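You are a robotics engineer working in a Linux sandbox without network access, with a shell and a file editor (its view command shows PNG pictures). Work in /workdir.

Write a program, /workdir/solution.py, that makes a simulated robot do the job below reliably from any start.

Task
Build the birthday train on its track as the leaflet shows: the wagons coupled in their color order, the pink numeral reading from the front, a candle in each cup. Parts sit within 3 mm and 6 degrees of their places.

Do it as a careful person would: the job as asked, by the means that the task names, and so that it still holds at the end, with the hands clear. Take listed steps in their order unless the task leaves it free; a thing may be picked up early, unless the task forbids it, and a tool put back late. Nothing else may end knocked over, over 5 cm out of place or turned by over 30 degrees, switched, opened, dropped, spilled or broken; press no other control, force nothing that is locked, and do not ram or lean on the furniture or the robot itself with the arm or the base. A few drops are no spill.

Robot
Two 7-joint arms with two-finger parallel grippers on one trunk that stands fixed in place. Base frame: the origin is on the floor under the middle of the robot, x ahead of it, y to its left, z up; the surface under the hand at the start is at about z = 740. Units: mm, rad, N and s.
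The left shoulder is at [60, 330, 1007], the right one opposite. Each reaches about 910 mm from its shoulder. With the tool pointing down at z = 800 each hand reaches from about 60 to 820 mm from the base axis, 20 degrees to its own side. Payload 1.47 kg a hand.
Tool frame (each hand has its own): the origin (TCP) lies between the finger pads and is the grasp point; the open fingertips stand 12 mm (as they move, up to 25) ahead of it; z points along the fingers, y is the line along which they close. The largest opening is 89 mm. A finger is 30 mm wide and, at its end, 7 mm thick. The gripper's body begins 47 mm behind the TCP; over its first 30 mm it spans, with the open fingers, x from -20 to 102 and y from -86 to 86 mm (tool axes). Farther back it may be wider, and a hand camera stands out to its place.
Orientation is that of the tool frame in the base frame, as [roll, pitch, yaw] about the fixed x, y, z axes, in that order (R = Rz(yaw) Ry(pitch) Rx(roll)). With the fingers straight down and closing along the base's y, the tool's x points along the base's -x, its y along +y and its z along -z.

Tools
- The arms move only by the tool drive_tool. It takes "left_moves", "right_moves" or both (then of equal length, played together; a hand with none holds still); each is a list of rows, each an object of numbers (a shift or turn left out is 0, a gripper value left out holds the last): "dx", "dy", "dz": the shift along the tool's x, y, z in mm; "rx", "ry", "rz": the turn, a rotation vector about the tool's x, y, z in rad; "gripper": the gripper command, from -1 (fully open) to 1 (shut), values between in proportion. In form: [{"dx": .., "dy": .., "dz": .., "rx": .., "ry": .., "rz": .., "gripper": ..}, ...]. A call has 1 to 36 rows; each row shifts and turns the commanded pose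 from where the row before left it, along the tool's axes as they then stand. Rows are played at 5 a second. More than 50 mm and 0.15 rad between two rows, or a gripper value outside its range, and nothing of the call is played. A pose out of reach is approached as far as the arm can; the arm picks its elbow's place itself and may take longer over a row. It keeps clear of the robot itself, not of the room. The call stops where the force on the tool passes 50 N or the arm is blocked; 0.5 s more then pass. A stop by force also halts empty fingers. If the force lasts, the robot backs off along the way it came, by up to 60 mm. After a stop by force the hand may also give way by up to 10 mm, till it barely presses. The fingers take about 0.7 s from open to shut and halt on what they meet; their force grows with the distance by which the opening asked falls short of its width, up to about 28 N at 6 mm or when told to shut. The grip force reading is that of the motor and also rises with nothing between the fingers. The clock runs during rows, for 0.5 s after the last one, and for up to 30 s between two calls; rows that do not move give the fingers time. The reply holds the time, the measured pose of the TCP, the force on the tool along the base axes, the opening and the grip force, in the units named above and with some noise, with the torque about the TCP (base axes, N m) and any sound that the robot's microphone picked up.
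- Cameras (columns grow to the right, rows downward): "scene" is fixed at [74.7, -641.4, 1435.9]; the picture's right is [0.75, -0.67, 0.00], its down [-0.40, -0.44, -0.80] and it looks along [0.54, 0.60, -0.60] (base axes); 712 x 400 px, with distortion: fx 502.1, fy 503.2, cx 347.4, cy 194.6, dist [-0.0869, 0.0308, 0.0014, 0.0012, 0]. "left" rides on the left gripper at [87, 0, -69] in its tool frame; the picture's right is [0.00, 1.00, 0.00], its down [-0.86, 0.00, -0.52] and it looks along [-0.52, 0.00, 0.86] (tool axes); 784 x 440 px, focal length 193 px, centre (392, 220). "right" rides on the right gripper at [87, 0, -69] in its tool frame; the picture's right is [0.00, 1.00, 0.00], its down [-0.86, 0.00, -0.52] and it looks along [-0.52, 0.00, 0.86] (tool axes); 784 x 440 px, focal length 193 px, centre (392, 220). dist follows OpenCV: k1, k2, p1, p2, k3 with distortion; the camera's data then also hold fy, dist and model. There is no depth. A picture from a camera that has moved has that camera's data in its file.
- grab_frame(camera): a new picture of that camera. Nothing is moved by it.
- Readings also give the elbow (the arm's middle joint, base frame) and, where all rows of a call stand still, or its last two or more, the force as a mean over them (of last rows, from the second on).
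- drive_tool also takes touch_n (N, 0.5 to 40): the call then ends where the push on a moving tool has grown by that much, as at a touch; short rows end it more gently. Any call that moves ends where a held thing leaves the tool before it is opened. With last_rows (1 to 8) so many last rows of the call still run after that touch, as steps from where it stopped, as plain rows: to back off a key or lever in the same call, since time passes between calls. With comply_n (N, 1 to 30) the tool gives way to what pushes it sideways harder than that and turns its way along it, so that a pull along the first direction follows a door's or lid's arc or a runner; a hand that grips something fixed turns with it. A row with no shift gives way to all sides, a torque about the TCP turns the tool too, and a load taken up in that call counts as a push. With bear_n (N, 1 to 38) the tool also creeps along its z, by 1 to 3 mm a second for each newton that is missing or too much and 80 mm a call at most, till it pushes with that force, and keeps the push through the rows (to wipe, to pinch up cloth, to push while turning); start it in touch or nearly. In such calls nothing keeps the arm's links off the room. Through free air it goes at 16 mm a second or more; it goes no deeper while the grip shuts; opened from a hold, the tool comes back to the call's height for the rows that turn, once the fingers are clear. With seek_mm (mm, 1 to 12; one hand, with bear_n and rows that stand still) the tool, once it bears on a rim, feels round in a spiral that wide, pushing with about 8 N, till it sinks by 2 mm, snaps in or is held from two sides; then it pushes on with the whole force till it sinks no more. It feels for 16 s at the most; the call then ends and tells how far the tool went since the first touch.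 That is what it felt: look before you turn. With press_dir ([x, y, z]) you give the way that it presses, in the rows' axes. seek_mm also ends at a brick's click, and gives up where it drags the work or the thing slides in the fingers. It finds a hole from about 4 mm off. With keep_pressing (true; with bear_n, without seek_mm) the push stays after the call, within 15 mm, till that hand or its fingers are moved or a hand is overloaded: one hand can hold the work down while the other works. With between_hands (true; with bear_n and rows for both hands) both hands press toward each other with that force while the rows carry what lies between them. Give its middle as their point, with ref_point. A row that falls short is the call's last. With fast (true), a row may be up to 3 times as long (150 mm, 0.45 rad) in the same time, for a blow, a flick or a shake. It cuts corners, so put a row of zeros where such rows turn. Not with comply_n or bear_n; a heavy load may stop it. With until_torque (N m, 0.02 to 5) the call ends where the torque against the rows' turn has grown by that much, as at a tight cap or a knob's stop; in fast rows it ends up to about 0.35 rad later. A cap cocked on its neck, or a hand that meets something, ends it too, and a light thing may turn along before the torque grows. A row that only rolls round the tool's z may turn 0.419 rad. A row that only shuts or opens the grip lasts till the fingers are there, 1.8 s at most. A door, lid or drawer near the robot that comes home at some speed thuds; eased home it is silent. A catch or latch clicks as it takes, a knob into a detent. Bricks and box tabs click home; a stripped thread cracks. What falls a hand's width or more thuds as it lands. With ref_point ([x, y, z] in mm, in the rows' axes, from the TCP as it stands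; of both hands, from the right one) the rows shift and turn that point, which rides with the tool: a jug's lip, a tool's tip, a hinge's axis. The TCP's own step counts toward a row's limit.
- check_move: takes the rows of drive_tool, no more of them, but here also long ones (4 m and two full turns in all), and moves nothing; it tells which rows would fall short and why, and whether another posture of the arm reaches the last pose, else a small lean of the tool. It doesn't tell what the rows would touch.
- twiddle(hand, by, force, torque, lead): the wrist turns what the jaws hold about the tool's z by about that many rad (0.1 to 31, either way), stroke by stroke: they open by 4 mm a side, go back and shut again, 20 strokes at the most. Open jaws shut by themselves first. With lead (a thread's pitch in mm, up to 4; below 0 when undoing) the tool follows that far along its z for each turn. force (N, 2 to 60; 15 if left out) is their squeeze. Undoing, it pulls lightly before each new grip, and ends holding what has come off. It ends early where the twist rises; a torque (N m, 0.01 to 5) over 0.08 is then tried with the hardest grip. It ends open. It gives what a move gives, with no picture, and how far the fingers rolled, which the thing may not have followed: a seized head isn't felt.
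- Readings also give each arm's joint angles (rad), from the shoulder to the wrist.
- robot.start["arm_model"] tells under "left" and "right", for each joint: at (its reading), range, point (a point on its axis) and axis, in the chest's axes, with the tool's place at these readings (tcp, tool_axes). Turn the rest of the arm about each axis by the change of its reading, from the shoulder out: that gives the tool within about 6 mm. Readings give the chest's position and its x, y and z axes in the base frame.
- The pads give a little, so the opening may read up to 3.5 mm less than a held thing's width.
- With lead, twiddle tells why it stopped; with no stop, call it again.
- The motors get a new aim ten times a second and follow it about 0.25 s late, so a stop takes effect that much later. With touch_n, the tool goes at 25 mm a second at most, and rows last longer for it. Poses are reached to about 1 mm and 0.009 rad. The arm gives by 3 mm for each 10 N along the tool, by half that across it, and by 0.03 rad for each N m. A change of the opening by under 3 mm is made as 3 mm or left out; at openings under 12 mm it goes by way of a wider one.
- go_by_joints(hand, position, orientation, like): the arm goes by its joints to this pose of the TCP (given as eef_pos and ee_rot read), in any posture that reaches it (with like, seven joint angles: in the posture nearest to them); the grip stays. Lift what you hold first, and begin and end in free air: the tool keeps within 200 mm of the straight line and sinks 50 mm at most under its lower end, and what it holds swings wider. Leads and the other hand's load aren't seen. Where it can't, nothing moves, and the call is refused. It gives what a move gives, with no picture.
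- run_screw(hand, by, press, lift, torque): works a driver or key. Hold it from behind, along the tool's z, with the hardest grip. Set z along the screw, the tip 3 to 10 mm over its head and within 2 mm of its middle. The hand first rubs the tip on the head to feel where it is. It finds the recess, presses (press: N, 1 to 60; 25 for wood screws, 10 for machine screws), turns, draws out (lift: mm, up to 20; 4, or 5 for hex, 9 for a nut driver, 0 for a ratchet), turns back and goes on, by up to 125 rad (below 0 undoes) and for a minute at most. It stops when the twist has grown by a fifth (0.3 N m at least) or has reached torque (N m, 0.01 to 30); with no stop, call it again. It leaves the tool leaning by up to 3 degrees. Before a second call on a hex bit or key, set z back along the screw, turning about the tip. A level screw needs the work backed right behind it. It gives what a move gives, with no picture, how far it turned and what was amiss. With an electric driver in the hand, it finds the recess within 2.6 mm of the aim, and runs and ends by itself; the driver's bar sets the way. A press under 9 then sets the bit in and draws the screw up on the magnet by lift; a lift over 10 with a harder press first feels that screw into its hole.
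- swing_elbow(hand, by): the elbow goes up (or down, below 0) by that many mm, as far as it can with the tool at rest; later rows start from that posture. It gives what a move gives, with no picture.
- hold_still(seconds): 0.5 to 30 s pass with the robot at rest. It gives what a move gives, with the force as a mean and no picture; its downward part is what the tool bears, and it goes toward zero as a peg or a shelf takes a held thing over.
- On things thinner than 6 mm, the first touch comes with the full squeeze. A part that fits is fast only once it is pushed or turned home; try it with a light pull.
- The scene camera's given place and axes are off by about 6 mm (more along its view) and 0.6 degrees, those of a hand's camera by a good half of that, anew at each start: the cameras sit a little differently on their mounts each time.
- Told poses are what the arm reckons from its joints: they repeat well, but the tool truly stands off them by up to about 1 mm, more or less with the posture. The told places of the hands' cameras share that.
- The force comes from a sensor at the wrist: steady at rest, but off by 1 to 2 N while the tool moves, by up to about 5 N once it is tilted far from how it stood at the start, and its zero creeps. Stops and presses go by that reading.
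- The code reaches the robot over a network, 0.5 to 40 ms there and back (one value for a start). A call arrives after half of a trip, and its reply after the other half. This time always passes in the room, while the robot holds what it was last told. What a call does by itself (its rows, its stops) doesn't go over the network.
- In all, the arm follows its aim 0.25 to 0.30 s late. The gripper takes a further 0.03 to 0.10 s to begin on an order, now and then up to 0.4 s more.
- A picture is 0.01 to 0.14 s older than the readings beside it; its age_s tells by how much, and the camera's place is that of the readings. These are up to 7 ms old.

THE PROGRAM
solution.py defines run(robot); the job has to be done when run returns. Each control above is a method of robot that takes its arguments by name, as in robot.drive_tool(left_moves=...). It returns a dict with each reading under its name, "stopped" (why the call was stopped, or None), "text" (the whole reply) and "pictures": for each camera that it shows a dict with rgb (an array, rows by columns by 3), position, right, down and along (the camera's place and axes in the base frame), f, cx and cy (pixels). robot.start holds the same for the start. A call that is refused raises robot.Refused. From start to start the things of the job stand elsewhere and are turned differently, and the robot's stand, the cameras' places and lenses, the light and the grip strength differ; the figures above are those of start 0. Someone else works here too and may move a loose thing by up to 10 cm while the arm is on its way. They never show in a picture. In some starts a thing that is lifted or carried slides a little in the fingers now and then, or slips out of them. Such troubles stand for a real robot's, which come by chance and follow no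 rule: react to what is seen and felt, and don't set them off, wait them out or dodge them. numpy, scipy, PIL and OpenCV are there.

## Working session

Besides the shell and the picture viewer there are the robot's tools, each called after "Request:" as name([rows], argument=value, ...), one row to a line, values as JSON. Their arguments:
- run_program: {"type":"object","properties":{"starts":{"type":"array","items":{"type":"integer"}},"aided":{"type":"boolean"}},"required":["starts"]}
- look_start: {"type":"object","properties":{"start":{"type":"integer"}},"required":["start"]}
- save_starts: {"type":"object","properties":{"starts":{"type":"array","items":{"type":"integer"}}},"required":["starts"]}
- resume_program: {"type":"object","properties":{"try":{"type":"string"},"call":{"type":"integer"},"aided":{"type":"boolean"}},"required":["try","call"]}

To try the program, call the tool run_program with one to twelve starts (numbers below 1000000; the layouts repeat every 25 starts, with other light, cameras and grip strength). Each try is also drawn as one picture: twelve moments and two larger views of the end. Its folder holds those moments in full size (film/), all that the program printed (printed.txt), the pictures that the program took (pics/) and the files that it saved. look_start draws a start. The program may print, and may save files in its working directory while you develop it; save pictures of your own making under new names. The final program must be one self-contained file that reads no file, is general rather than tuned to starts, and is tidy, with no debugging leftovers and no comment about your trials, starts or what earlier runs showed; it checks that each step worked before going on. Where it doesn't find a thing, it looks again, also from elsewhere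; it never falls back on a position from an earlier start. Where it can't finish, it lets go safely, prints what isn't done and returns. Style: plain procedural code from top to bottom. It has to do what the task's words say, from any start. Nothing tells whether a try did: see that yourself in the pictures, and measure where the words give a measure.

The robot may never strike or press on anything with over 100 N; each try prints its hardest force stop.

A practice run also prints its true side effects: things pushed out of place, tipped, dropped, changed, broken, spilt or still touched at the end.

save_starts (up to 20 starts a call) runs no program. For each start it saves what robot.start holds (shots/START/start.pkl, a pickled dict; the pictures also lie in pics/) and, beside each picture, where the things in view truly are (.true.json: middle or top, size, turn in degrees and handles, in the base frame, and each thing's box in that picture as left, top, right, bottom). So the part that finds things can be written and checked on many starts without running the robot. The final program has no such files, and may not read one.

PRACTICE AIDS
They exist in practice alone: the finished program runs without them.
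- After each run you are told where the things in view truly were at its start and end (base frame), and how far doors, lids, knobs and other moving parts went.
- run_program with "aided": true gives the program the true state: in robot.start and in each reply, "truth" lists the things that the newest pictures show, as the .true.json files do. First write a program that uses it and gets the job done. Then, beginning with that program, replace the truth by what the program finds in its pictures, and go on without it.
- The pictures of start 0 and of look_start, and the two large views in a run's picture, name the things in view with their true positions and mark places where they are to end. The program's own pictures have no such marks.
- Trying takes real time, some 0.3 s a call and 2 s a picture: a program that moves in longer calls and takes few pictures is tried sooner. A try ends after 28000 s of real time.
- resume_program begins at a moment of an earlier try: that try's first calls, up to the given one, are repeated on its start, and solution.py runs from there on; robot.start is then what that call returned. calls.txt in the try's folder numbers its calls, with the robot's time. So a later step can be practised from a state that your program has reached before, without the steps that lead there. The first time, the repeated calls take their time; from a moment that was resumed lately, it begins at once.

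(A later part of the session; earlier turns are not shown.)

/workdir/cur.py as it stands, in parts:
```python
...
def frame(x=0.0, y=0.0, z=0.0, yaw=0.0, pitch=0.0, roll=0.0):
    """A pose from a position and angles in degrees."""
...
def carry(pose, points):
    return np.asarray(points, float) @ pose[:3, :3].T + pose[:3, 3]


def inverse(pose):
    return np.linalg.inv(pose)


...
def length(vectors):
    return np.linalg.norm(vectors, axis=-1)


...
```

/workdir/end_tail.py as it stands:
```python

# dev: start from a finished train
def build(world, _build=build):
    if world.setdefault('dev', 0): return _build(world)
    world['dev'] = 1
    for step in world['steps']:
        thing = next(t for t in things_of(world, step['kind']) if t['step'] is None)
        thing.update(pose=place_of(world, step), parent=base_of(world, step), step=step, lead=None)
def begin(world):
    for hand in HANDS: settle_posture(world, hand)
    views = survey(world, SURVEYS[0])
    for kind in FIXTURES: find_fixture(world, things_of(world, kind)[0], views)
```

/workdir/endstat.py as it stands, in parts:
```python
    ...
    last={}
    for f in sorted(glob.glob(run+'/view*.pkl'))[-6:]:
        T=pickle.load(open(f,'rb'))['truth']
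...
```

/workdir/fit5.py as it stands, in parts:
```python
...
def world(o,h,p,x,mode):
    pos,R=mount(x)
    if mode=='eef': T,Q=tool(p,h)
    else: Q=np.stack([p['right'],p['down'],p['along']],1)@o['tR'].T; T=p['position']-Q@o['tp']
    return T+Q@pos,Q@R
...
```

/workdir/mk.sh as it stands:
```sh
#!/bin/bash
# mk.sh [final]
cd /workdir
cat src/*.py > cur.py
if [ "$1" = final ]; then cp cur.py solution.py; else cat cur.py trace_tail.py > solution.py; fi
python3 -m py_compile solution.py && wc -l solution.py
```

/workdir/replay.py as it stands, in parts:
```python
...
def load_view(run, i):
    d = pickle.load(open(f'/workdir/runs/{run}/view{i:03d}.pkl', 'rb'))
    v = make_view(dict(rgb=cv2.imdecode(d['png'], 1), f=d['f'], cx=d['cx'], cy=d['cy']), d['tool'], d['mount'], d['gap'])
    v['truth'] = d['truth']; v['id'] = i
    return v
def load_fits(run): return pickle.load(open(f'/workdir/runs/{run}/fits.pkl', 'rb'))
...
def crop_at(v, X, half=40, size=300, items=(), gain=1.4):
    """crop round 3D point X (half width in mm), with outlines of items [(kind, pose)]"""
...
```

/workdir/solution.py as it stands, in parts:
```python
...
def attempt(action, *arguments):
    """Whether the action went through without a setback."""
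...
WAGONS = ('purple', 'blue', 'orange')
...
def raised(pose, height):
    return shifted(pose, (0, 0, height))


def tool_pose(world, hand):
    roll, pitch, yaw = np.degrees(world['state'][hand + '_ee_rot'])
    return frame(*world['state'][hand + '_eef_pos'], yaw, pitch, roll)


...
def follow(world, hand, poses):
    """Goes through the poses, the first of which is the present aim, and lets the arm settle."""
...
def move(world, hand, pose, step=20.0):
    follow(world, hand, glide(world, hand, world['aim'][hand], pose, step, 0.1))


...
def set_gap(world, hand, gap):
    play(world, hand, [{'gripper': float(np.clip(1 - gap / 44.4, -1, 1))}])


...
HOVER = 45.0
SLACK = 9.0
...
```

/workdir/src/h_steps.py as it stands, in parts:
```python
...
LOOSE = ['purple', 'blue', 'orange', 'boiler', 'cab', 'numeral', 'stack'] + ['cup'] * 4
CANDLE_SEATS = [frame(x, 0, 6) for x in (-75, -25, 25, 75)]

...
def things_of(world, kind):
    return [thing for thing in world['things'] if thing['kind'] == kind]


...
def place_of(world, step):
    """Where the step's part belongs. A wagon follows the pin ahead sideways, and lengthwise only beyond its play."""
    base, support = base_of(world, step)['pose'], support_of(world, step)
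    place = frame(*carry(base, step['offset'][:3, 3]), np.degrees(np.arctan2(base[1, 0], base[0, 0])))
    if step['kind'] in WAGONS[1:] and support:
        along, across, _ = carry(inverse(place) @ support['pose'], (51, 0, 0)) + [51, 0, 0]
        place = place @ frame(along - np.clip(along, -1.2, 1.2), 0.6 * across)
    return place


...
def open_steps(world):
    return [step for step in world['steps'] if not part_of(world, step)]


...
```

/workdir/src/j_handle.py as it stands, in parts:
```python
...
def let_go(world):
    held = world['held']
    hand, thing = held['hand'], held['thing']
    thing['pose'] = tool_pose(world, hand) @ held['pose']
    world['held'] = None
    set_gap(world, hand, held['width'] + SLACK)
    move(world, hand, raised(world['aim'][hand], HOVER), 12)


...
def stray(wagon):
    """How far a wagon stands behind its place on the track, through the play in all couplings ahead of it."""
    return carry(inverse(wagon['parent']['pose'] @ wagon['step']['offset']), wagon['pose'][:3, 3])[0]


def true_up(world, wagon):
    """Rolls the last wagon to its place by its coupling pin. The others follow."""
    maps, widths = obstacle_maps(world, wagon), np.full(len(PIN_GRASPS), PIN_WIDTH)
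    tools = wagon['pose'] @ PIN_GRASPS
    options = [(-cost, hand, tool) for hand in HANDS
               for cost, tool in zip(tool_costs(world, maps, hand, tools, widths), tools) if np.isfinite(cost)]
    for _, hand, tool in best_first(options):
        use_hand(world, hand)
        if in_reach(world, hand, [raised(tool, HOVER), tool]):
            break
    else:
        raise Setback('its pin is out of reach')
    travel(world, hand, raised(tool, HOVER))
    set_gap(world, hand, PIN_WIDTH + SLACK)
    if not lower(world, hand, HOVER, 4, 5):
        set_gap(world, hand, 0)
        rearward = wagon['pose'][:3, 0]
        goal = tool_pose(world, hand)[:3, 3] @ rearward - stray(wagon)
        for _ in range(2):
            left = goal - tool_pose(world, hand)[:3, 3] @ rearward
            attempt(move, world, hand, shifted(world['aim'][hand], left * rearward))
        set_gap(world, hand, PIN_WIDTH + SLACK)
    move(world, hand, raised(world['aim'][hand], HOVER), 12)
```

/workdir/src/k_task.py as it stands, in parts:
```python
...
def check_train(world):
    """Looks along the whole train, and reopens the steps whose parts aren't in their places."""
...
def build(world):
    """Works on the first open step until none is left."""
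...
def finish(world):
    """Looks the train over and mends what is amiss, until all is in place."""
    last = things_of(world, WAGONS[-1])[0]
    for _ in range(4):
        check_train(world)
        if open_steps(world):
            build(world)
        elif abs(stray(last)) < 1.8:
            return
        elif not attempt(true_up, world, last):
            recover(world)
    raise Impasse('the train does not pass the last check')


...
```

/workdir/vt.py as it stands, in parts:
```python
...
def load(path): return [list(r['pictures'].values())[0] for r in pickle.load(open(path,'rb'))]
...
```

```bash
cd /workdir && grep -n -A24 "stray" runs/023_start56/trace.txt | grep -v "fit[0-9]* \(track\|cup\|candle\)" | cut -c1-190 | head -70; grep "fit[0-9]* \(orange\|blue\|purple\)" runs/023_start56/trace.txt | cut -c1-170
```

```text
127:  898.2   stray -3.1 [0.0s]
128-  898.2 true_up 
129-  898.2    #41 check: every row is in reach
130-  908.7    #42 right 36 rows  -> [ 537.5 -216.6  839.2] gap 88.8 F [ 0.6  0.3 -0.3] 
131-  909.8    #43 right 3 rows  -> [ 537.2 -216.3  837.1] gap 88.8 F [ 0.2  0.5 -0.4] 
132-  911.2    #44 right 1 rows 0.6621621621621622 -> [ 537.2 -216.4  837.2] gap 14.8 F [ 0.5  0.3 -0.2] 
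133-  914.2    #45 right 12 rows {'touch_n': 5} -> [ 537.5 -216.1  792.2] gap 14.4 F [ 0.1  0.3 -0.2] 
134-  914.2   lower False (45.0, 4, 5) [0.0s]
135-  915.2    #46 right 1 rows 1.0 -> [ 537.6 -216.1  792.2] gap 6.0 F [0.4 0.4 0. ] 
136:  915.2   stray -3.1 [0.0s]
137-  916.1    #47 right 2 rows  -> [ 537.7 -219.   792.2] gap 6.0 F [ 0.5  1.4 -0.4] 
138-  917.1    #48 right 2 rows  -> [ 537.6 -219.1  792.2] gap 6.0 F [ 0.5  1.6 -0.2] 
139-  918.1    #49 right 1 rows 0.6621621621621622 -> [ 537.7 -220.2  792.2] gap 14.8 F [ 0.   0.4 -0.2] 
140-  919.7    #50 right 5 rows  -> [ 537.2 -219.5  837.5] gap 14.8 F [ 0.4  0.4 -0.8] 
141-  919.7 look_around 
142-  923.6    #51 right 17 rows  -> [ 340.9 -461.6  999.5] gap 14.8 F [ 0.2  0.4 -0.5] 
143-  924.6    #52 right 2 rows  -> [ 341.  -461.5  999.5] gap 14.8 F [ 0.   0.4 -0.5] 
144-  925.8    #53 joints right [-0.17 -0.59 -0.22  2.47 -0.13  1.26  0.12] 
145-  926.6    #54 left 1 rows -1.0 -> [339.9 459.7 999.9] gap 88.8 F [-0.3  0.3 -0.5] 
146-  931.0    #55 left 19 rows  -> [542.6 115.5 900.6] gap 88.8 F [-0.2  0.4 -0.7] 
147-  931.0    #56 grab_frame {'camera': 'left'}
148-  931.0   make_view v14 (542.6 115.5 900.6 | y85.9 p-12.0 r179.7) [0.1s]
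149-  936.3    #57 left 23 rows  -> [543.1 116.3 901.3] gap 88.8 F [-0.2  0.  -0.9] 
150-  936.3    #58 grab_frame {'camera': 'left'}
151-  936.3   make_view v15 (543.1 116.3 901.3 | y-23.7 p-12.0 r179.9) [0.1s]
152-  941.5    #59 left 23 rows  -> [542.6 116.3 901.4] gap 88.8 F [-0.3  0.5 -0.9] 
153-  941.5    #60 grab_frame {'camera': 'left'}
154-  941.5   make_view v16 (542.6 116.3 901.4 | y-133.9 p-11.9 r-179.9) [0.1s]
157-  941.5     fit50 boiler v[14, 15, 16] q0.60 (543.8 185.3 772.0 | y-91.1 p-0.6 r-0.1) moved(0.8 -0.6 -0.0) 0.6deg TRUE err(0.9 1.1 -2.5) yaw -91.0
158-  941.5   sits_right True [0.8 0.6] [0.2s]
160-  941.5     fit52 cab v[14, 15, 16] q0.72 (540.5 133.9 779.7 | y-91.1 p-0.3 r-1.5) moved(-1.6 -0.3 -0.6) 1.5deg TRUE err(-0.9 0.0 -2.3) yaw -1.0
--
230:  968.9   stray 0.2 [0.0s]
231-  977.6    #71 right 27 rows  -> [ 419.1  -80.  1039.5] gap 88.8 F [-0.2  0.2 -0.5] 
  871.9     fit11 purple v[8, 9, 10] q0.77 (540.0 53.0 750.1 | y-90.9 p-1.1 r-1.4) moved(-0.4 0.9 -0.3) 1.8deg TRUE err(-0.6 0.4 -2.0) yaw -91.0
  871.9     fit13 purple v[8, 9, 10] q0.78 (540.0 52.9 750.3 | y-90.9 p-1.1 r-1.4) moved(0.0 -0.1 -0.1) 0.0deg TRUE err(-0.6 0.4 -1.8) yaw -91.0
  898.2     fit17 blue v[11, 12, 13] q0.77 (539.5 -47.9 751.5 | y-91.4 p0.7 r0.0) moved(-0.1 2.0 -0.0) 0.8deg TRUE err(0.5 0.1 -0.5) yaw -91.0
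  898.2     fit19 orange v[11, 12, 13] q0.64 (537.3 -148.8 751.3 | y-91.0 p0.2 r-0.8) moved(-0.4 2.2 -0.1) 0.8deg TRUE err(1.5 -0.7 -0.8) yaw -91.0
  898.2     fit21 blue v[11, 12, 13] q0.77 (539.5 -47.9 751.5 | y-91.4 p0.6 r0.0) moved(0.0 -0.0 -0.0) 0.0deg TRUE err(0.5 0.1 -0.5) yaw -91.0
  898.2     fit24 blue v[11, 12, 13] q0.79 (539.5 -47.9 751.6 | y-91.4 p0.6 r0.0) moved(-0.0 0.0 -0.0) 0.0deg TRUE err(0.5 0.1 -0.5) yaw -91.0
  898.2     fit27 orange v[11, 12, 13] q0.65 (537.3 -148.7 751.5 | y-90.9 p0.2 r-0.8) moved(0.0 0.1 -0.1) 0.1deg TRUE err(1.5 -0.6 -0.6) yaw -91.0
  898.2     fit30 orange v[11, 12, 13] q0.65 (537.3 -148.7 751.4 | y-90.9 p0.2 r-0.8) moved(-0.0 -0.0 -0.1) 0.0deg TRUE err(1.5 -0.6 -0.6) yaw -91.0
  898.2     fit33 blue v[11, 12, 13] q0.79 (539.5 -47.8 751.6 | y-91.4 p0.6 r0.0) moved(-0.0 0.0 -0.0) 0.0deg TRUE err(0.5 0.1 -0.5) yaw -91.0
  898.2     fit37 blue v[11, 12, 13] q0.78 (539.5 -47.9 751.6 | y-91.4 p0.6 r0.0) moved(-0.0 -0.0 -0.0) 0.0deg TRUE err(0.5 0.1 -0.5) yaw -91.0
  898.2     fit41 orange v[11, 12, 13] q0.65 (537.3 -148.7 751.5 | y-90.9 p0.2 r-0.8) moved(0.0 -0.0 -0.1) 0.0deg TRUE err(1.5 -0.6 -0.6) yaw -91.0
  898.2     fit45 orange v[11, 12, 13] q0.65 (537.3 -148.8 751.5 | y-91.0 p0.2 r-0.8) moved(-0.0 -0.0 -0.1) 0.0deg TRUE err(1.5 -0.6 -0.6) yaw -91.0
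  941.5     fit57 purple v[14, 15, 16] q0.76 (540.2 52.9 749.8 | y-90.7 p-1.3 r-1.2) moved(-0.4 0.6 -0.4) 1.8deg TRUE err(-0.5 0.4 -2.3) yaw -91.0
  941.5     fit59 purple v[14, 15, 16] q0.75 (540.2 52.9 750.0 | y-90.7 p-1.3 r-1.2) moved(0.0 -0.1 -0.1) 0.0deg TRUE err(-0.5 0.3 -2.1) yaw -91.0
  968.9     fit63 blue v[17, 18, 19] q0.79 (539.4 -48.5 751.9 | y-91.5 p0.6 r-0.8) moved(-0.4 1.2 0.5) 1.1deg TRUE err(0.6 -0.5 -0.2) yaw -92.0
  968.9     fit65 orange v[17, 18, 19] q0.68 (538.0 -151.9 751.6 | y-89.9 p0.2 r-0.5) moved(0.5 -0.2 0.3) 1.2deg TRUE err(1.1 0.2 -0.5) yaw -90.0
  968.9     fit67 blue v[17, 18, 19] q0.78 (539.4 -48.5 751.7 | y-91.5 p0.6 r-0.8) moved(-0.0 0.1 0.2) 0.0deg TRUE err(0.6 -0.5 -0.4) yaw -92.0
  968.9     fit70 blue v[17, 18, 19] q0.78 (539.3 -48.5 751.7 | y-91.5 p0.6 r-0.8) moved(-0.0 -0.0 0.2) 0.0deg TRUE err(0.6 -0.5 -0.4) yaw -92.0
  968.9     fit73 orange v[17, 18, 19] q0.71 (538.0 -151.9 751.5 | y-89.9 p0.1 r-0.5) moved(-0.0 -0.1 0.1) 0.0deg TRUE err(1.1 0.2 -0.5) yaw -90.0
  968.9     fit76 orange v[17, 18, 19] q0.70 (538.0 -151.9 751.5 | y-90.0 p0.1 r-0.5) moved(-0.0 -0.0 0.1) 0.0deg TRUE err(1.1 0.2 -0.5) yaw -90.0
  968.9     fit79 blue v[17, 18, 19] q0.79 (539.4 -48.5 751.7 | y-91.5 p0.5 r-0.8) moved(0.0 -0.0 0.1) 0.0deg TRUE err(0.6 -0.5 -0.3) yaw -92.0
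  968.9     fit83 blue v[17, 18, 19] q0.79 (539.4 -48.5 751.8 | y-91.5 p0.5 r-0.8) moved(-0.0 -0.0 0.1) 0.0deg TRUE err(0.6 -0.5 -0.3) yaw -92.0
  968.9     fit87 orange v[17, 18, 19] q0.69 (538.0 -151.9 751.6 | y-89.9 p0.1 r-0.5) moved(0.0 0.0 0.0) 0.0deg TRUE err(1.1 0.3 -0.4) yaw -90.0
  968.9     fit91 orange v[17, 18, 19] q0.70 (538.0 -151.9 751.6 | y-89.9 p0.1 r-0.5) moved(0.0 -0.0 0.0) 0.0deg TRUE err(1.1 0.3 -0.4) yaw -90.0
```

View /workdir/runs/023_start56/film.png

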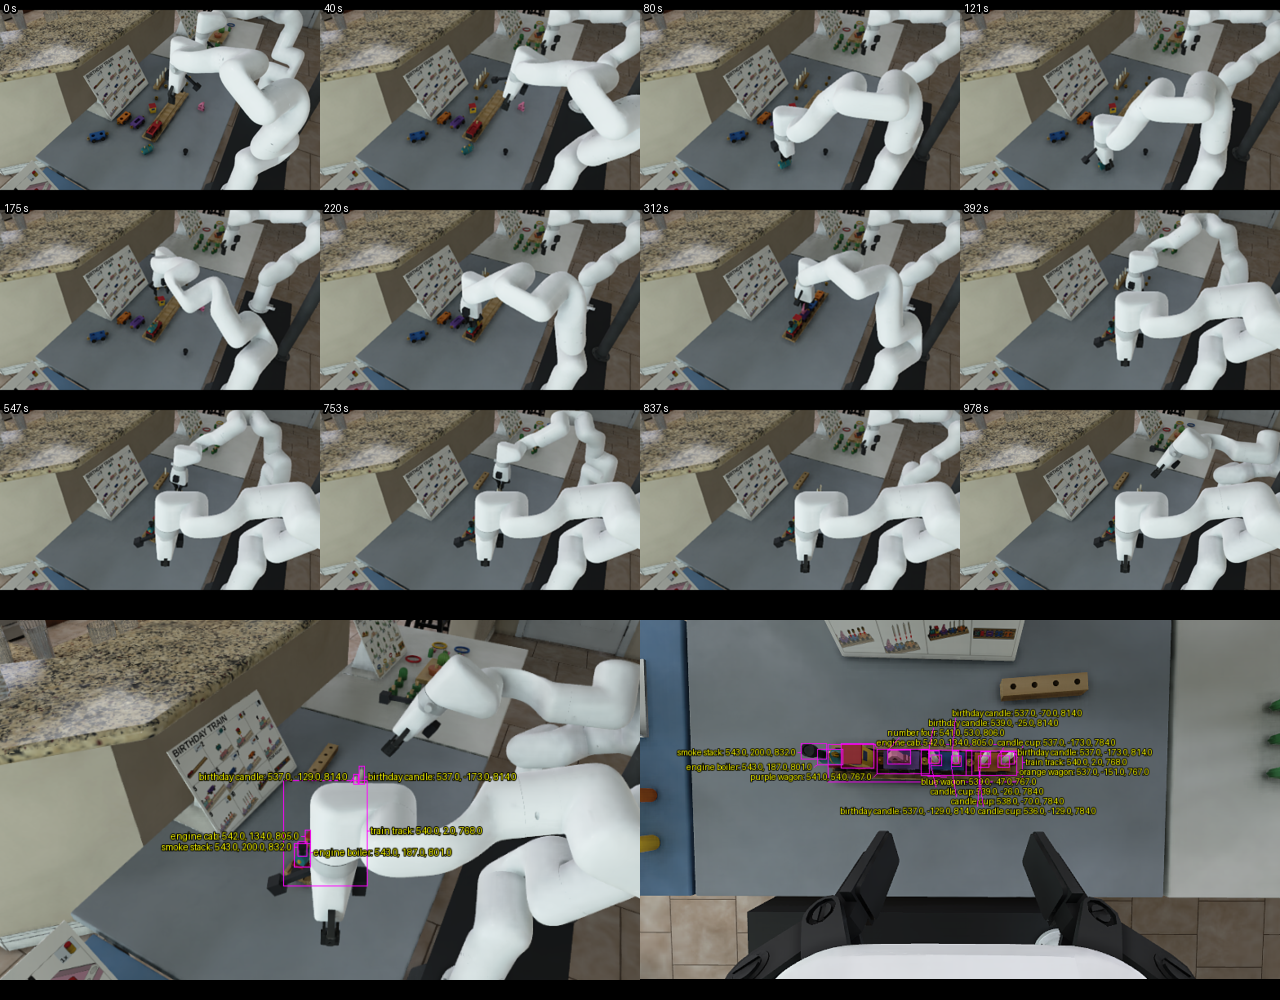

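```bash
cd /workdir && python3 - <<'EOF'
p='src/j_handle.py'; s=open(p).read()
s=s.replace('''    """Rolls the last wagon to its place by its coupling pin. The others follow."""''','''    """Rolls the last wagon to its place by its pin, first to and fro by a coupling's play to centre the next one."""''')
s=s.replace('''        for _ in range(2):
            left = goal - tool_pose(world, hand)[:3, 3] @ rearward
''','''        for beyond in (PLAY, -PLAY, 0, 0):
            left = goal + beyond - tool_pose(world, hand)[:3, 3] @ rearward
''')
open(p,'w').write(s)
p='src/h_steps.py'; s=open(p).read()
s=s.replace('''CANDLE_SEATS = [''','''# How far a coupling lets a wagon roll either way.
PLAY = 1.3
CANDLE_SEATS = [''')
s=s.replace("np.clip(along, -1.2, 1.2)","np.clip(along, -PLAY, PLAY)")
open(p,'w').write(s)
p='src/k_task.py'; s=open(p).read()
s=s.replace('''    last = things_of(world, WAGONS[-1])[0]
    for _ in range(4):
        check_train(world)
        if open_steps(world):
            build(world)
        elif abs(stray(last)) < 1.8:
            return
        elif not attempt(true_up, world, last):
''','''    wagons = [things_of(world, kind)[0] for kind in WAGONS[1:]]
    for limit in (1.8, 2.2, 2.5, 2.8):
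        check_train(world)
        if open_steps(world):
            build(world)
        elif all(abs(stray(wagon)) < limit for wagon in wagons):
            return
        elif not attempt(true_up, world, wagons[-1]):
''')
open(p,'w').write(s)
EOF
./mk.sh && cat end_tail.py >> solution.py
```

```text
1850 solution.py
```

Request:
resume_program(try="runs/022_start56", call=496, aided=true)

```text
start 56: the program ran to its end; ended at 977 s after 69 calls; force stops 0; side effects: none; picture: runs/024_start56/film.png
truly, at the start (base frame, mm): train track middle [540.0, 2.0, 768.0], turned -91.0 degrees; engine boiler middle [512.0, 300.0, 767.0], turned -116.0 degrees; smoke stack middle [336.0, 222.0, 755.0], turned -44.0 degrees; engine cab middle [633.0, 21.0, 763.0], turned 43.0 degrees; purple wagon middle [655.0, 158.0, 755.0], turned -99.0 degrees; blue wagon middle [788.0, 347.0, 755.0], turned 47.0 degrees; orange wagon middle [741.0, 167.0, 755.0], turned -95.0 degrees; number four middle [376.0, -129.0, 772.0], turned 173.0 degrees; candle cup middle [662.0, -85.0, 750.0], turned -127.0 degrees; birthday candle middle [717.0, -203.0, 781.0], turned -86.0 degrees; candle cup middle [664.0, -228.0, 750.0], turned 54.0 degrees; birthday candle middle [721.0, -252.0, 781.0], turned -86.0 degrees; candle cup middle [550.0, -322.0, 750.0], turned -111.0 degrees; birthday candle middle [724.0, -302.0, 781.0], turned -86.0 degrees; candle cup middle [561.0, -402.0, 750.0], turned -52.0 degrees; birthday candle middle [728.0, -352.0, 781.0], turned -86.0 degrees
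truly, at the end (base frame, mm): train track middle [540.0, 2.0, 768.0], turned -91.0 degrees; engine boiler middle [543.0, 187.0, 801.0], turned -91.0 degrees; smoke stack middle [543.0, 200.0, 832.0], turned -120.0 degrees; engine cab middle [542.0, 134.0, 805.0], turned -1.0 degrees; purple wagon middle [541.0, 54.0, 767.0], turned -91.0 degrees; blue wagon middle [539.0, -48.0, 767.0], turned -92.0 degrees; orange wagon middle [536.0, -151.0, 767.0], turned -91.0 degrees; number four middle [541.0, 53.0, 806.0], turned -91.0 degrees; candle cup middle [539.0, -26.0, 784.0], turned -175.0 degrees; birthday candle middle [539.0, -26.0, 814.0], turned -137.0 degrees; candle cup middle [538.0, -70.0, 784.0], turned -23.0 degrees; birthday candle middle [537.0, -70.0, 814.0], turned 149.0 degrees; candle cup middle [536.0, -129.0, 784.0], turned 163.0 degrees; birthday candle middle [536.0, -129.0, 814.0], turned 16.0 degrees; candle cup middle [536.0, -173.0, 784.0], turned 172.0 degrees; birthday candle middle [535.0, -173.0, 814.0], turned 149.0 degrees
The train is built.
clock 976 real 170
```

```bash
cd /workdir && grep -n -A14 "true_up" runs/024_start56/trace.txt | cut -c1-150; grep "stray" runs/024_start56/trace.txt; grep "fit[0-9]* \(orange\|blue\|track\)" runs/024_start56/trace.txt | cut -c1-170 | awk 'NR%5==0'
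```

```text
126:  896.6 true_up 
127-  896.6    #39 check: every row is in reach
128-  907.2    #40 right 36 rows  -> [ 536.7 -215.9  839.2] gap 88.8 F [ 0.   0.7 -0.5] 
129-  908.4    #41 right 3 rows  -> [ 537.2 -215.8  838.1] gap 88.8 F [ 0.2  0.4 -0.7] 
130-  909.8    #42 right 1 rows 0.6621621621621622 -> [ 537.2 -215.8  838.2] gap 14.8 F [ 0.3  0.5 -0.6] 
131-  912.8    #43 right 12 rows {'touch_n': 5} -> [ 536.5 -216.3  793.5] gap 14.4 F [0.2 0.4 0.2] 
132-  912.8   lower False (45.0, 4, 5) [0.0s]
133-  913.7    #44 right 1 rows 1.0 -> [ 536.5 -216.4  793.5] gap 6.0 F [0.1 0.3 0. ] 
134-  913.7   stray -3.2 [0.0s]
135-  914.7    #45 right 2 rows  -> [ 536.  -220.2  793.4] gap 6.0 F [ 0.3  1.2 -0.3] 
136-  915.7    #46 right 2 rows  -> [ 536.6 -219.1  793.3] gap 6.0 F [ 0.4 -0.3 -0.1] 
137-  916.6    #47 right 2 rows  -> [ 536.5 -218.9  793.3] gap 6.0 F [ 0.4 -0.2 -0.1] 
138-  917.6    #48 right 2 rows  -> [ 535.9 -220.   793.4] gap 6.0 F [ 0.2  0.8 -0.3] 
139-  918.6    #49 right 1 rows 0.6621621621621622 -> [ 535.9 -220.   793.3] gap 14.8 F [ 0.2  0.  -0.4] 
140-  920.2    #50 right 5 rows  -> [ 536.4 -219.9  838.2] gap 14.8 F [-0.2  0.  -0.4] 
  896.6   stray -2.3 [0.0s]
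  913.7   stray -3.2 [0.0s]
  967.6   stray -0.3 [0.0s]
  967.6   stray 1.2 [0.0s]
  871.2     fit10 track v[8, 9, 10] q0.71 (542.6 165.8 738.9 | y-91.1 p0.0 r-0.0) moved(-0.0 -0.0 -1.1) 0.0deg TRUE err(-0.6 -1.1 -29.2) yaw -91.0
  896.6     fit18 track v[11, 12, 13] q0.76 (543.4 165.8 739.8 | y-90.9 p0.0 r-0.0) moved(-0.0 0.0 -0.2) 0.0deg TRUE err(0.7 -1.1 -28.2) yaw -91.0
  896.6     fit24 blue v[11, 12, 13] q0.78 (539.5 -47.9 751.7 | y-91.3 p0.5 r-0.5) moved(0.0 -0.0 -0.1) 0.0deg TRUE err(0.7 0.2 -0.4) yaw -91.0
  896.6     fit32 track v[11, 12, 13] q0.77 (543.4 165.8 739.7 | y-90.9 p-0.0 r-0.0) moved(-0.0 0.0 -0.3) 0.0deg TRUE err(0.7 -1.1 -28.2) yaw -91.0
  896.6     fit41 orange v[11, 12, 13] q0.70 (537.6 -148.9 751.8 | y-91.0 p-0.2 r-0.4) moved(0.0 0.0 -0.2) 0.0deg TRUE err(1.8 -0.7 -0.3) yaw -91.0
  941.1     fit51 track v[14, 15, 16] q0.65 (542.6 166.5 738.3 | y-91.1 p0.0 r-0.0) moved(-0.1 -0.0 -1.7) 0.0deg TRUE err(-0.5 -0.5 -29.8) yaw -91.0
  967.6     fit62 track v[17, 18, 19] q0.76 (543.0 166.4 739.4 | y-90.9 p0.1 r-0.1) moved(-0.0 -0.0 -0.6) 0.0deg TRUE err(0.4 -0.6 -28.8) yaw -91.0
  967.6     fit67 blue v[17, 18, 19] q0.81 (539.2 -49.2 751.5 | y-91.5 p0.6 r-0.6) moved(-0.0 0.1 0.3) 0.0deg TRUE err(0.4 -0.2 -0.6) yaw -92.0
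  967.6     fit75 track v[17, 18, 19] q0.76 (543.0 166.4 739.4 | y-90.9 p0.0 r-0.1) moved(-0.0 -0.0 -0.6) 0.0deg TRUE err(0.4 -0.6 -28.7) yaw -91.0
  967.6     fit83 blue v[17, 18, 19] q0.81 (539.2 -49.2 751.5 | y-91.5 p0.6 r-0.6) moved(-0.0 -0.0 0.3) 0.0deg TRUE err(0.4 -0.2 -0.5) yaw -92.0
```

```bash
cd /workdir && cat > /tmp/cab.py <<'EOF'
import sys; sys.path.insert(0,'/workdir')
from replay import *
rows=[]
for run in ('024_start56','022_start57','022_start65'):
    F=[f for f in load_fits(run) if 'guess' in f and f['kind']=='cab']
    f=F[-1]; ims=[]
    for i in f['views']:
        v=load_view(run,i); ims.append(crop_at(v,carry(f['result'][0],(0,0,23)),45,320,gain=1.5))
    f=[f for f in F if f['result'][0][2,3]<745 and len(f['views'])==1][0]
    v=load_view(run,f['views'][0]); ims.append(crop_at(v,carry(f['result'][0],(0,0,23)),45,320,gain=1.5))
    print(run,[t['yaw'] for t in v['truth'] if t['name']=='engine cab'],[t['yaw'] for t in load_view(run,F[-1]['views'][0])['truth'] if t['name'] in('engine cab','train track')])
    rows.append(np.hstack((ims*2)[:4]))
cv2.imwrite('/workdir/view/a.png',np.vstack(rows))
EOF
OMP_NUM_THREADS=1 python3 /tmp/cab.py; cat start0/pics/000_scene.json | head -40; ls shots | head; python3 -c "
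import json,glob
f=sorted(glob.glob('/workdir/shots/*/pics/*scene*.true.json'))[0]
print(f); d=json.load(open(f))
for t in (d if isinstance(d,list) else d.get('things',d)): print(t)
" | cut -c1-300
```

```text
{"position": [74.7, -641.4, 1435.9], "right": [0.7457, -0.6663, 0.0], "down": [-0.3967, -0.444, -0.8034], "along": [0.5353, 0.5991, -0.5954], "f": 502.1, "cx": 347.4, "cy": 194.6, "fy": 503.2, "dist": [-0.0869, 0.0308, 0.0014, 0.0012, 0], "model": "radial", "age_s": 0.09}0
1
10
11
12
13
14
15
16
17
/workdir/shots/0/pics/000_scene.true.json
{'name': 'train track', 'centre': [528.0, 102.0, 768.0], 'size': [460.0, 80.0, 56.0], 'yaw': -90.0, 'tilt': 0, 'foot_top_z': [740.0, 796.0], 'box': [204, 154, 360, 278]}
{'name': 'engine boiler', 'centre': [616.0, 468.0, 767.0], 'size': [62.0, 32.0, 54.0], 'yaw': -146.0, 'tilt': 0, 'foot_top_z': [740.0, 793.0], 'box': [210, 116, 223, 141]}
{'name': 'smoke stack', 'centre': [481.0, 456.0, 755.0], 'size': [25.0, 25.0, 31.0], 'yaw': -81.0, 'tilt': 0, 'foot_top_z': [740.0, 771.0], 'box': [171, 142, 182, 157]}
{'name': 'engine cab', 'centre': [387.0, 248.0, 763.0], 'size': [40.0, 40.0, 47.0], 'yaw': -161.0, 'tilt': 0, 'foot_top_z': [740.0, 787.0], 'box': [167, 184, 195, 215]}
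{'name': 'purple wagon', 'centre': [669.0, 193.0, 755.0], 'size': [118.0, 53.0, 30.0], 'yaw': 96.0, 'tilt': 0, 'foot_top_z': [740.0, 770.0], 'box': [281, 151, 318, 180]}
{'name': 'blue wagon', 'centre': [751.0, 406.0, 755.0], 'size': [118.0, 53.0, 30.0], 'yaw': -85.0, 'tilt': 0, 'foot_top_z': [740.0, 770.0], 'box': [263, 119, 292, 132]}
{'name': 'orange wagon', 'centre': [755.0, 257.0, 755.0], 'size': [118.0, 53.0, 30.0], 'yaw': -88.0, 'tilt': 0, 'foot_top_z': [740.0, 770.0], 'box': [294, 130, 327, 155]}
{'name': 'number four', 'centre': [612.0, -371.0, 772.0], 'size': [40.0, 16.0, 64.0], 'yaw': 24.0, 'tilt': 0, 'foot_top_z': [740.0, 804.0], 'box': [469, 291, 487, 332]}
{'name': 'candle cup', 'centre': [732.0, -25.0, 750.0], 'size': [22.0, 22.0, 20.0], 'yaw': -101.0, 'tilt': 0, 'foot_top_z': [740.0, 760.0], 'box': [377, 191, 387, 203]}
{'name': 'birthday candle', 'centre': [753.0, -105.0, 781.0], 'size': [12.0, 12.0, 70.0], 'yaw': -110.0, 'tilt': 0, 'foot_top_z': [746.0, 816.0], 'box': [413, 182, 420, 209]}
{'name': 'candle cup', 'centre': [671.0, -6.0, 750.0], 'size': [22.0, 22.0, 20.0], 'yaw': -74.0, 'tilt': 0, 'foot_top_z': [740.0, 760.0], 'box': [351, 198, 361, 211]}
{'name': 'birthday candle', 'centre': [737.0, -153.0, 781.0], 'size': [12.0, 12.0, 70.0], 'yaw': -110.0, 'tilt': 0, 'foot_top_z': [746.0, 816.0], 'box': [425, 195, 432, 222]}
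{'name': 'candle cup', 'centre': [609.0, -206.0, 750.0], 'size': [22.0, 22.0, 20.0], 'yaw': -95.0, 'tilt': 0, 'foot_top_z': [740.0, 760.0], 'box': [398, 259, 410, 275]}
{'name': 'birthday candle', 'centre': [720.0, -200.0, 781.0], 'size': [12.0, 12.0, 70.0], 'yaw': -110.0, 'tilt': 0, 'foot_top_z': [746.0, 816.0], 'box': [437, 211, 446, 237]}
{'name': 'candle cup', 'centre': [547.0, -270.0, 750.0], 'size': [22.0, 22.0, 20.0], 'yaw': -71.0, 'tilt': 0, 'foot_top_z': [740.0, 760.0], 'box': [400, 295, 413, 312]}
{'name': 'birthday candle', 'centre': [703.0, -247.0, 781.0], 'size': [12.0, 12.0, 70.0], 'yaw': -110.0, 'tilt': 0, 'foot_top_z': [746.0, 816.0], 'box': [450, 226, 460, 254]}Traceback (most recent call last):
  File "/tmp/cab.py", line 9, in <module>
    f=[f for f in F if f['result'][0][2,3]<745 and len(f['views'])==1][0]
      ~~~~~~~~~~~~~~~~~~~~~~~~~~~~~~~~~~~~~~~~~~~~~~~~~~~~~~~~~~~~~~~~^^^
IndexError: list index out of range
```

View /workdir/view/a.png

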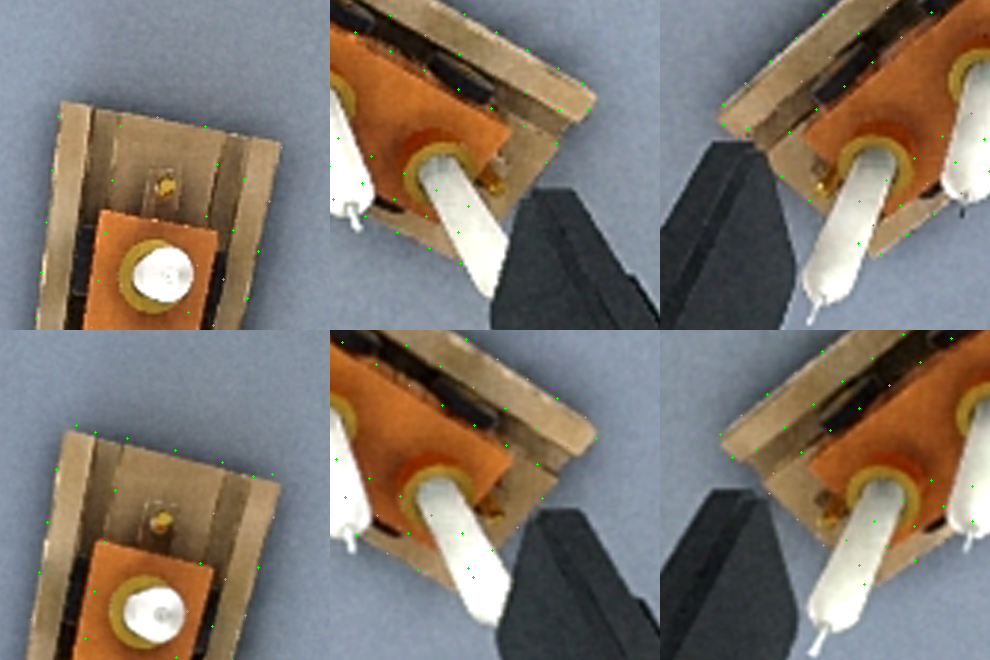

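```bash
cd /workdir && cat > /tmp/cab.py <<'EOF'
import sys; sys.path.insert(0,'/workdir')
from replay import *
best={k:[] for k in range(4)}
for run in sorted(glob.glob('/workdir/runs/022_start*'))+sorted(glob.glob('/workdir/runs/019_start*')):
    for f in sorted(glob.glob(run+'/view*.pkl'))[:30]:
        d=pickle.load(open(f,'rb'))
        t=[t for t in d['truth'] or [] if t['name']=='engine cab']
        if not t or t[0]['centre'][2]>765: continue
        t=t[0]; cam=d['tool']@d['mount']; p=frame(*t['centre'],t['yaw']); e=carry(inverse(p),cam[:3,3])
        loc=carry(inverse(cam),t['centre'])
        if loc[2]<30 or abs(loc[0]/loc[2])>1.6 or not -1<loc[1]/loc[2]<0.3: continue
        az=np.degrees(np.arctan2(e[1],e[0])); k=int(round(az/90))%4
        side=np.cos(np.radians(az-90*k))*length(e[:2])/length(e)
        best[k].append((side/length(e),run.split('/')[-1],int(f[-7:-4]),t['centre']))
rows=[]
for k in range(4):
    ims=[]
    for _,run,i,c in sorted(best[k],key=lambda b:-b[0])[:4]:
        im=crop_at(load_view(run,i),c,42,250,gain=1.5); cv2.putText(im,'side %d'%(90*k),(4,16),0,0.5,(255,255,255),1); ims.append(im)
    rows.append(np.hstack((ims*4)[:4]))
cv2.imwrite('/workdir/view/cab_sides.png',np.vstack(rows))
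EOF
OMP_NUM_THREADS=1 python3 /tmp/cab.py
```

```text
(no output)
```

View /workdir/view/cab_sides.png

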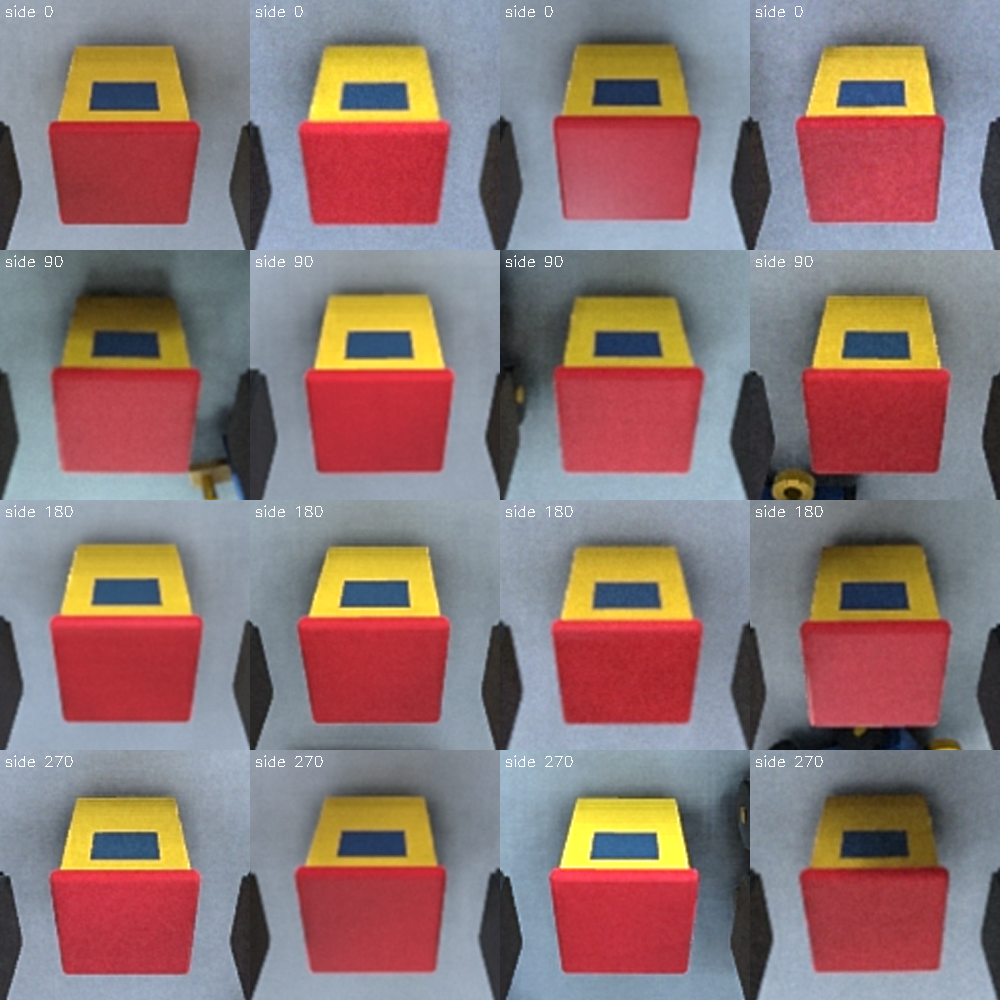

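View /workdir/runs/022_start55/film.png

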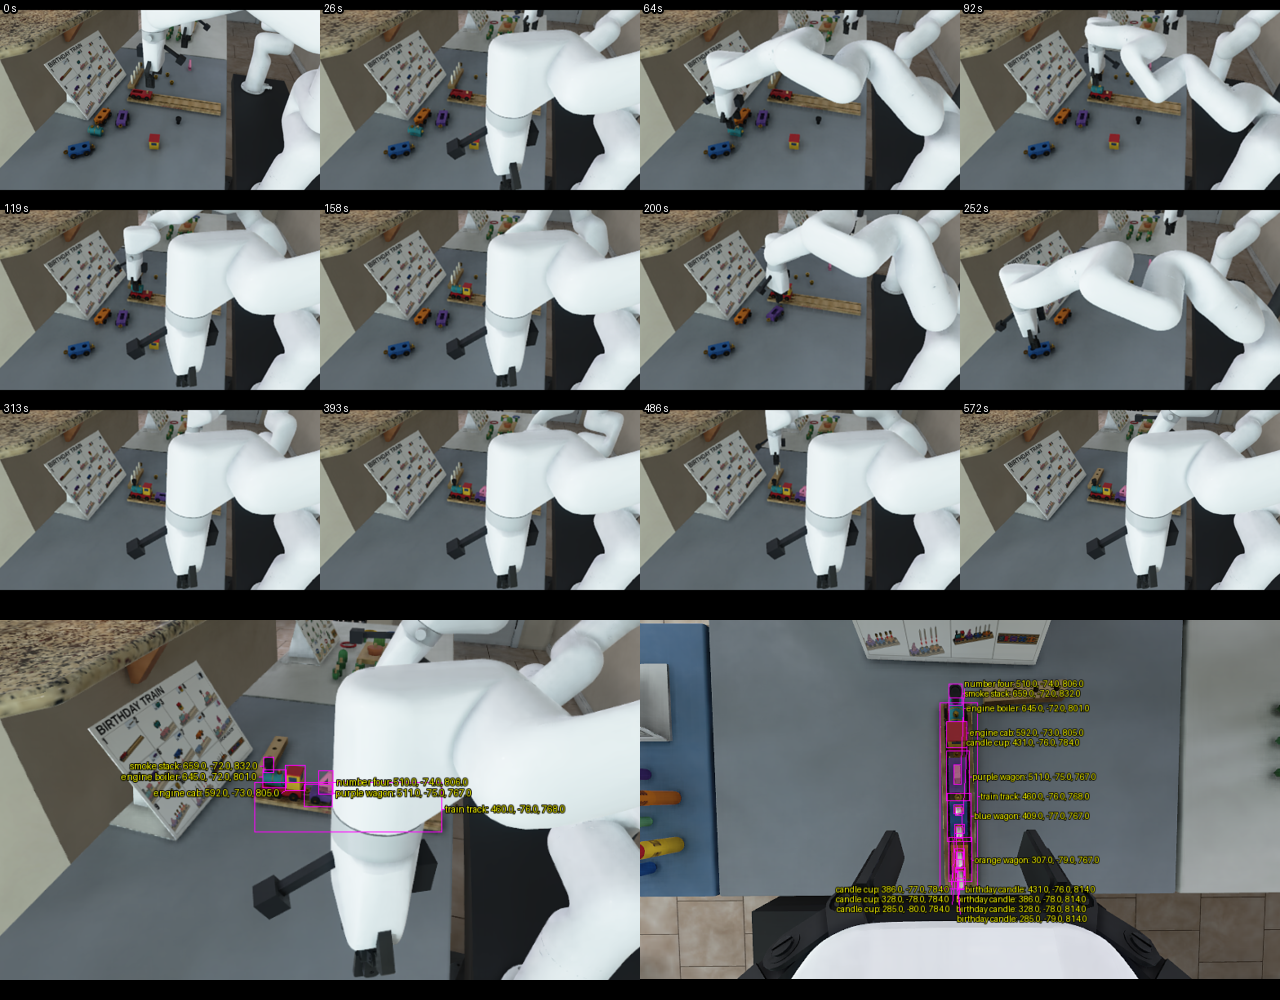

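```bash
cd /workdir && python3 - <<'EOF'
import json,glob
for s in range(25):
    f=glob.glob(f'shots/{s}/pics/*scene*.true.json')
    if not f: continue
    d=json.load(open(f[0])); d=d if isinstance(d,list) else d.get('things',d)
    t=[t for t in d if t['name']=='train track']
    print(s,[(x['centre'][:2],x['yaw']) for x in t],end='; ')
EOF
grep -n -B6 -A12 "SETBACK" runs/022_start55/trace.txt | cut -c1-220 | head -60
```

```text
0 [([528.0, 102.0], -90.0)]; 1 [([504.0, -24.0], -95.0)]; 2 [([485.0, 108.0], -92.0)]; 3 [([535.0, 0.0], -90.0)]; 4 [([524.0, 103.0], -99.0)]; 5 [([460.0, -76.0], -178.0)]; 6 [([540.0, 2.0], -91.0)]; 7 [([488.0, -34.0], -97.0)]; 8 [([462.0, 115.0], -89.0)]; 9 [([539.0, -4.0], -94.0)]; 10 [([507.0, 33.0], -89.0)]; 11 [([525.0, 69.0], -90.0)]; 12 [([585.0, 50.0], -90.0)]; 13 [([535.0, 0.0], -90.0)]; 14 [([516.0, 77.0], -90.0)]; 15 [([502.0, -91.0], -103.0)]; 16 [([551.0, -82.0], -92.0)]; 17 [([492.0, -13.0], -81.0)]; 18 [([496.0, 66.0], -86.0)]; 19 [([501.0, -45.0], -90.0)]; 20 [([535.0, 100.0], -90.0)]; 21 [([541.0, 41.0], -92.0)]; 22 [([529.0, -28.0], -84.0)]; 23 [([531.0, -16.0], -93.0)]; 24 [([586.0, 40.0], -92.0)]; 114-   87.4   height_left 0.3 [0.0s]
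115-   87.4   height_left 0.3 [0.0s]
116-   87.4 let_go 
117-   88.3    #43 left 1 rows 0.07657657657657657 -> [643.3 -72.3 814.2] gap 41.3 F [-0.1 -0.1  0.3] 
118-   89.6    #44 left 5 rows  -> [641.4 -71.1 847.5] gap 41.3 F [0.2 0.  0.1] 
119-   90.5    #45 left 2 rows  -> [641.3 -71.1 847.3] gap 41.3 F [ 0.1 -0.1  0.1] 
120:   90.5 !!!!! SETBACK the arm fell short
121-   90.5 recover 
122-   91.5    #46 left 5 rows  -> [641.2 -70.4 859.1] gap 41.3 F [-0.1  0.1  0.1] 
123-   92.4    #47 left 2 rows  -> [641.1 -70.4 858.7] gap 41.3 F [0.2 0.3 0. ] 
124:   92.4 !!!!! SETBACK the arm fell short
125-   92.4 work_on ========== boiler
126-   92.4   plan_transfer boiler right final=True w32 take(643.5 -70.9 814.9 | y1.4 p-0.0 r-179.9) give(644.0 -70.7 814.6 | y1.4 p0.0 r180.0) [0.0s]
127-  100.2    #48 left 36 rows  -> [ 340.1  460.3 1000.5] gap 41.3 F [ 0.1 -0.4  0.1] 
128-  101.1    #49 joints left [-0.16 -0.6  -0.22  2.47 -0.13  1.26  0.13] 
129-  101.1    #50 check: every row is in reach
130-  101.1 pick_up 
131-  106.3    #51 right 23 rows  -> [643.7 -71.3 860.2] gap 89.0 F [-0.1  0.   0.1] 
132-  107.4    #52 right 1 rows -0.3063063063063063 -> [643.7 -71.3 860.1] gap 57.9 F [-0.2  0.   0.1] 
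133-  107.4    #53 grab_frame {'camera': 'right'}
134-  107.4   make_view v12 (643.7 -71.3 860.1 | y1.5 p-0.2 r180.0) [0.1s]
135-  107.4     fit23 boiler v[12] q0.76 (644.2 -71.2 774.7 | y-179.2 p0.0 r-0.1) moved(0.6 -0.4 1.1) 0.6deg TRUE err(1.7 -0.2 0.2) yaw -179.0
136-  107.4     fit24 boiler v[12] q0.82 (644.8 -71.3 775.6 | y-179.1 p0.0 r-0.1) moved(0.6 -0.1 0.8) 0.1deg TRUE err(2.3 -0.3 1.1) yaw -179.0
--
301-  194.3     fit70 purple v[28] q0.91 (652.2 109.6 739.5 | y-76.5 p-0.0 r-0.0) moved(0.1 -0.3 -0.1) 0.0deg TRUE err(-0.0 -0.3 -0.6) yaw -76.0
302-  194.3     fit71 purple v[27, 28] q0.93 (652.2 109.7 739.5 | y-76.5 p-0.0 r-0.0) moved(-0.0 0.1 0.0) 0.0deg TRUE err(-0.1 -0.1 -0.6) yaw -76.0
303-  196.2    #118 left 1 rows 1.0 -> [651.7 110.1 784.7] gap 40.0 F [-0.1 -0.1  0.3] 
304-  196.2 feel_in 
305-  198.7    #119 left 24 rows  -> [595.1  35.7 833.8] gap 0.0 F [-0.3 -0.4  0.2] stopped in row 10 (left hand): the held thing left the tool; the commanded pose is now the measured one
306-  200.2    #120 hold_still {'seconds': 1}
307:  200.2 !!!!! SETBACK it slipped out of the fingers
308-  200.2 recover 
309-  201.7    #121 left 5 rows  -> [595.4  36.1 878.7] gap 0.0 F [-0.2  0.   0.1] 
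310-  201.7 work_on ========== purple wagon
311-  201.7 find_again 
312-  201.7 look_around 
313-  203.0    #122 left 1 rows -1.0 -> [595.5  36.2 878.6] gap 89.0 F [ 0.   0.1 -0.1] 
314-  205.6    #123 left 10 rows  -> [595.1  35.2 899.7] gap 89.0 F [0.1 0.  0. ] 
315-  205.6    #124 grab_frame {'camera': 'left'}
316-  205.6   make_view v29 (595.1 35.2 899.7 | y81.2 p-11.7 r179.9) [0.1s]
317-  210.8    #125 left 23 rows  -> [595.2  35.7 899.9] gap 89.0 F [ 0.2 -0.1  0.2] 
318-  210.8    #126 grab_frame {'camera': 'left'}
319-  210.8   make_view v30 (595.2 35.7 899.9 | y-28.8 p-11.9 r180.0) [0.1s]
```

```bash
cd /workdir && python3 - <<'EOF'
p='src/j_handle.py'; s=open(p).read()
s=s.replace('''    set_gap(world, hand, held['width'] + SLACK)
    move(world, hand, raised(world['aim'][hand], HOVER), 12)
''','''    set_gap(world, hand, held['width'] + SLACK)
    attempt(move, world, hand, raised(world['aim'][hand], HOVER), 12)
''')
open(p,'w').write(s)
EOF
./mk.sh && sed -i 's/for limit in (1.8, 2.2, 2.5, 2.8)/for limit in (0, 1.8, 2.2, 2.5, 2.8)/' solution.py && grep -n "for limit" solution.py
```

```text
1850 solution.py
1703:    for limit in (0, 1.8, 2.2, 2.5, 2.8):
```

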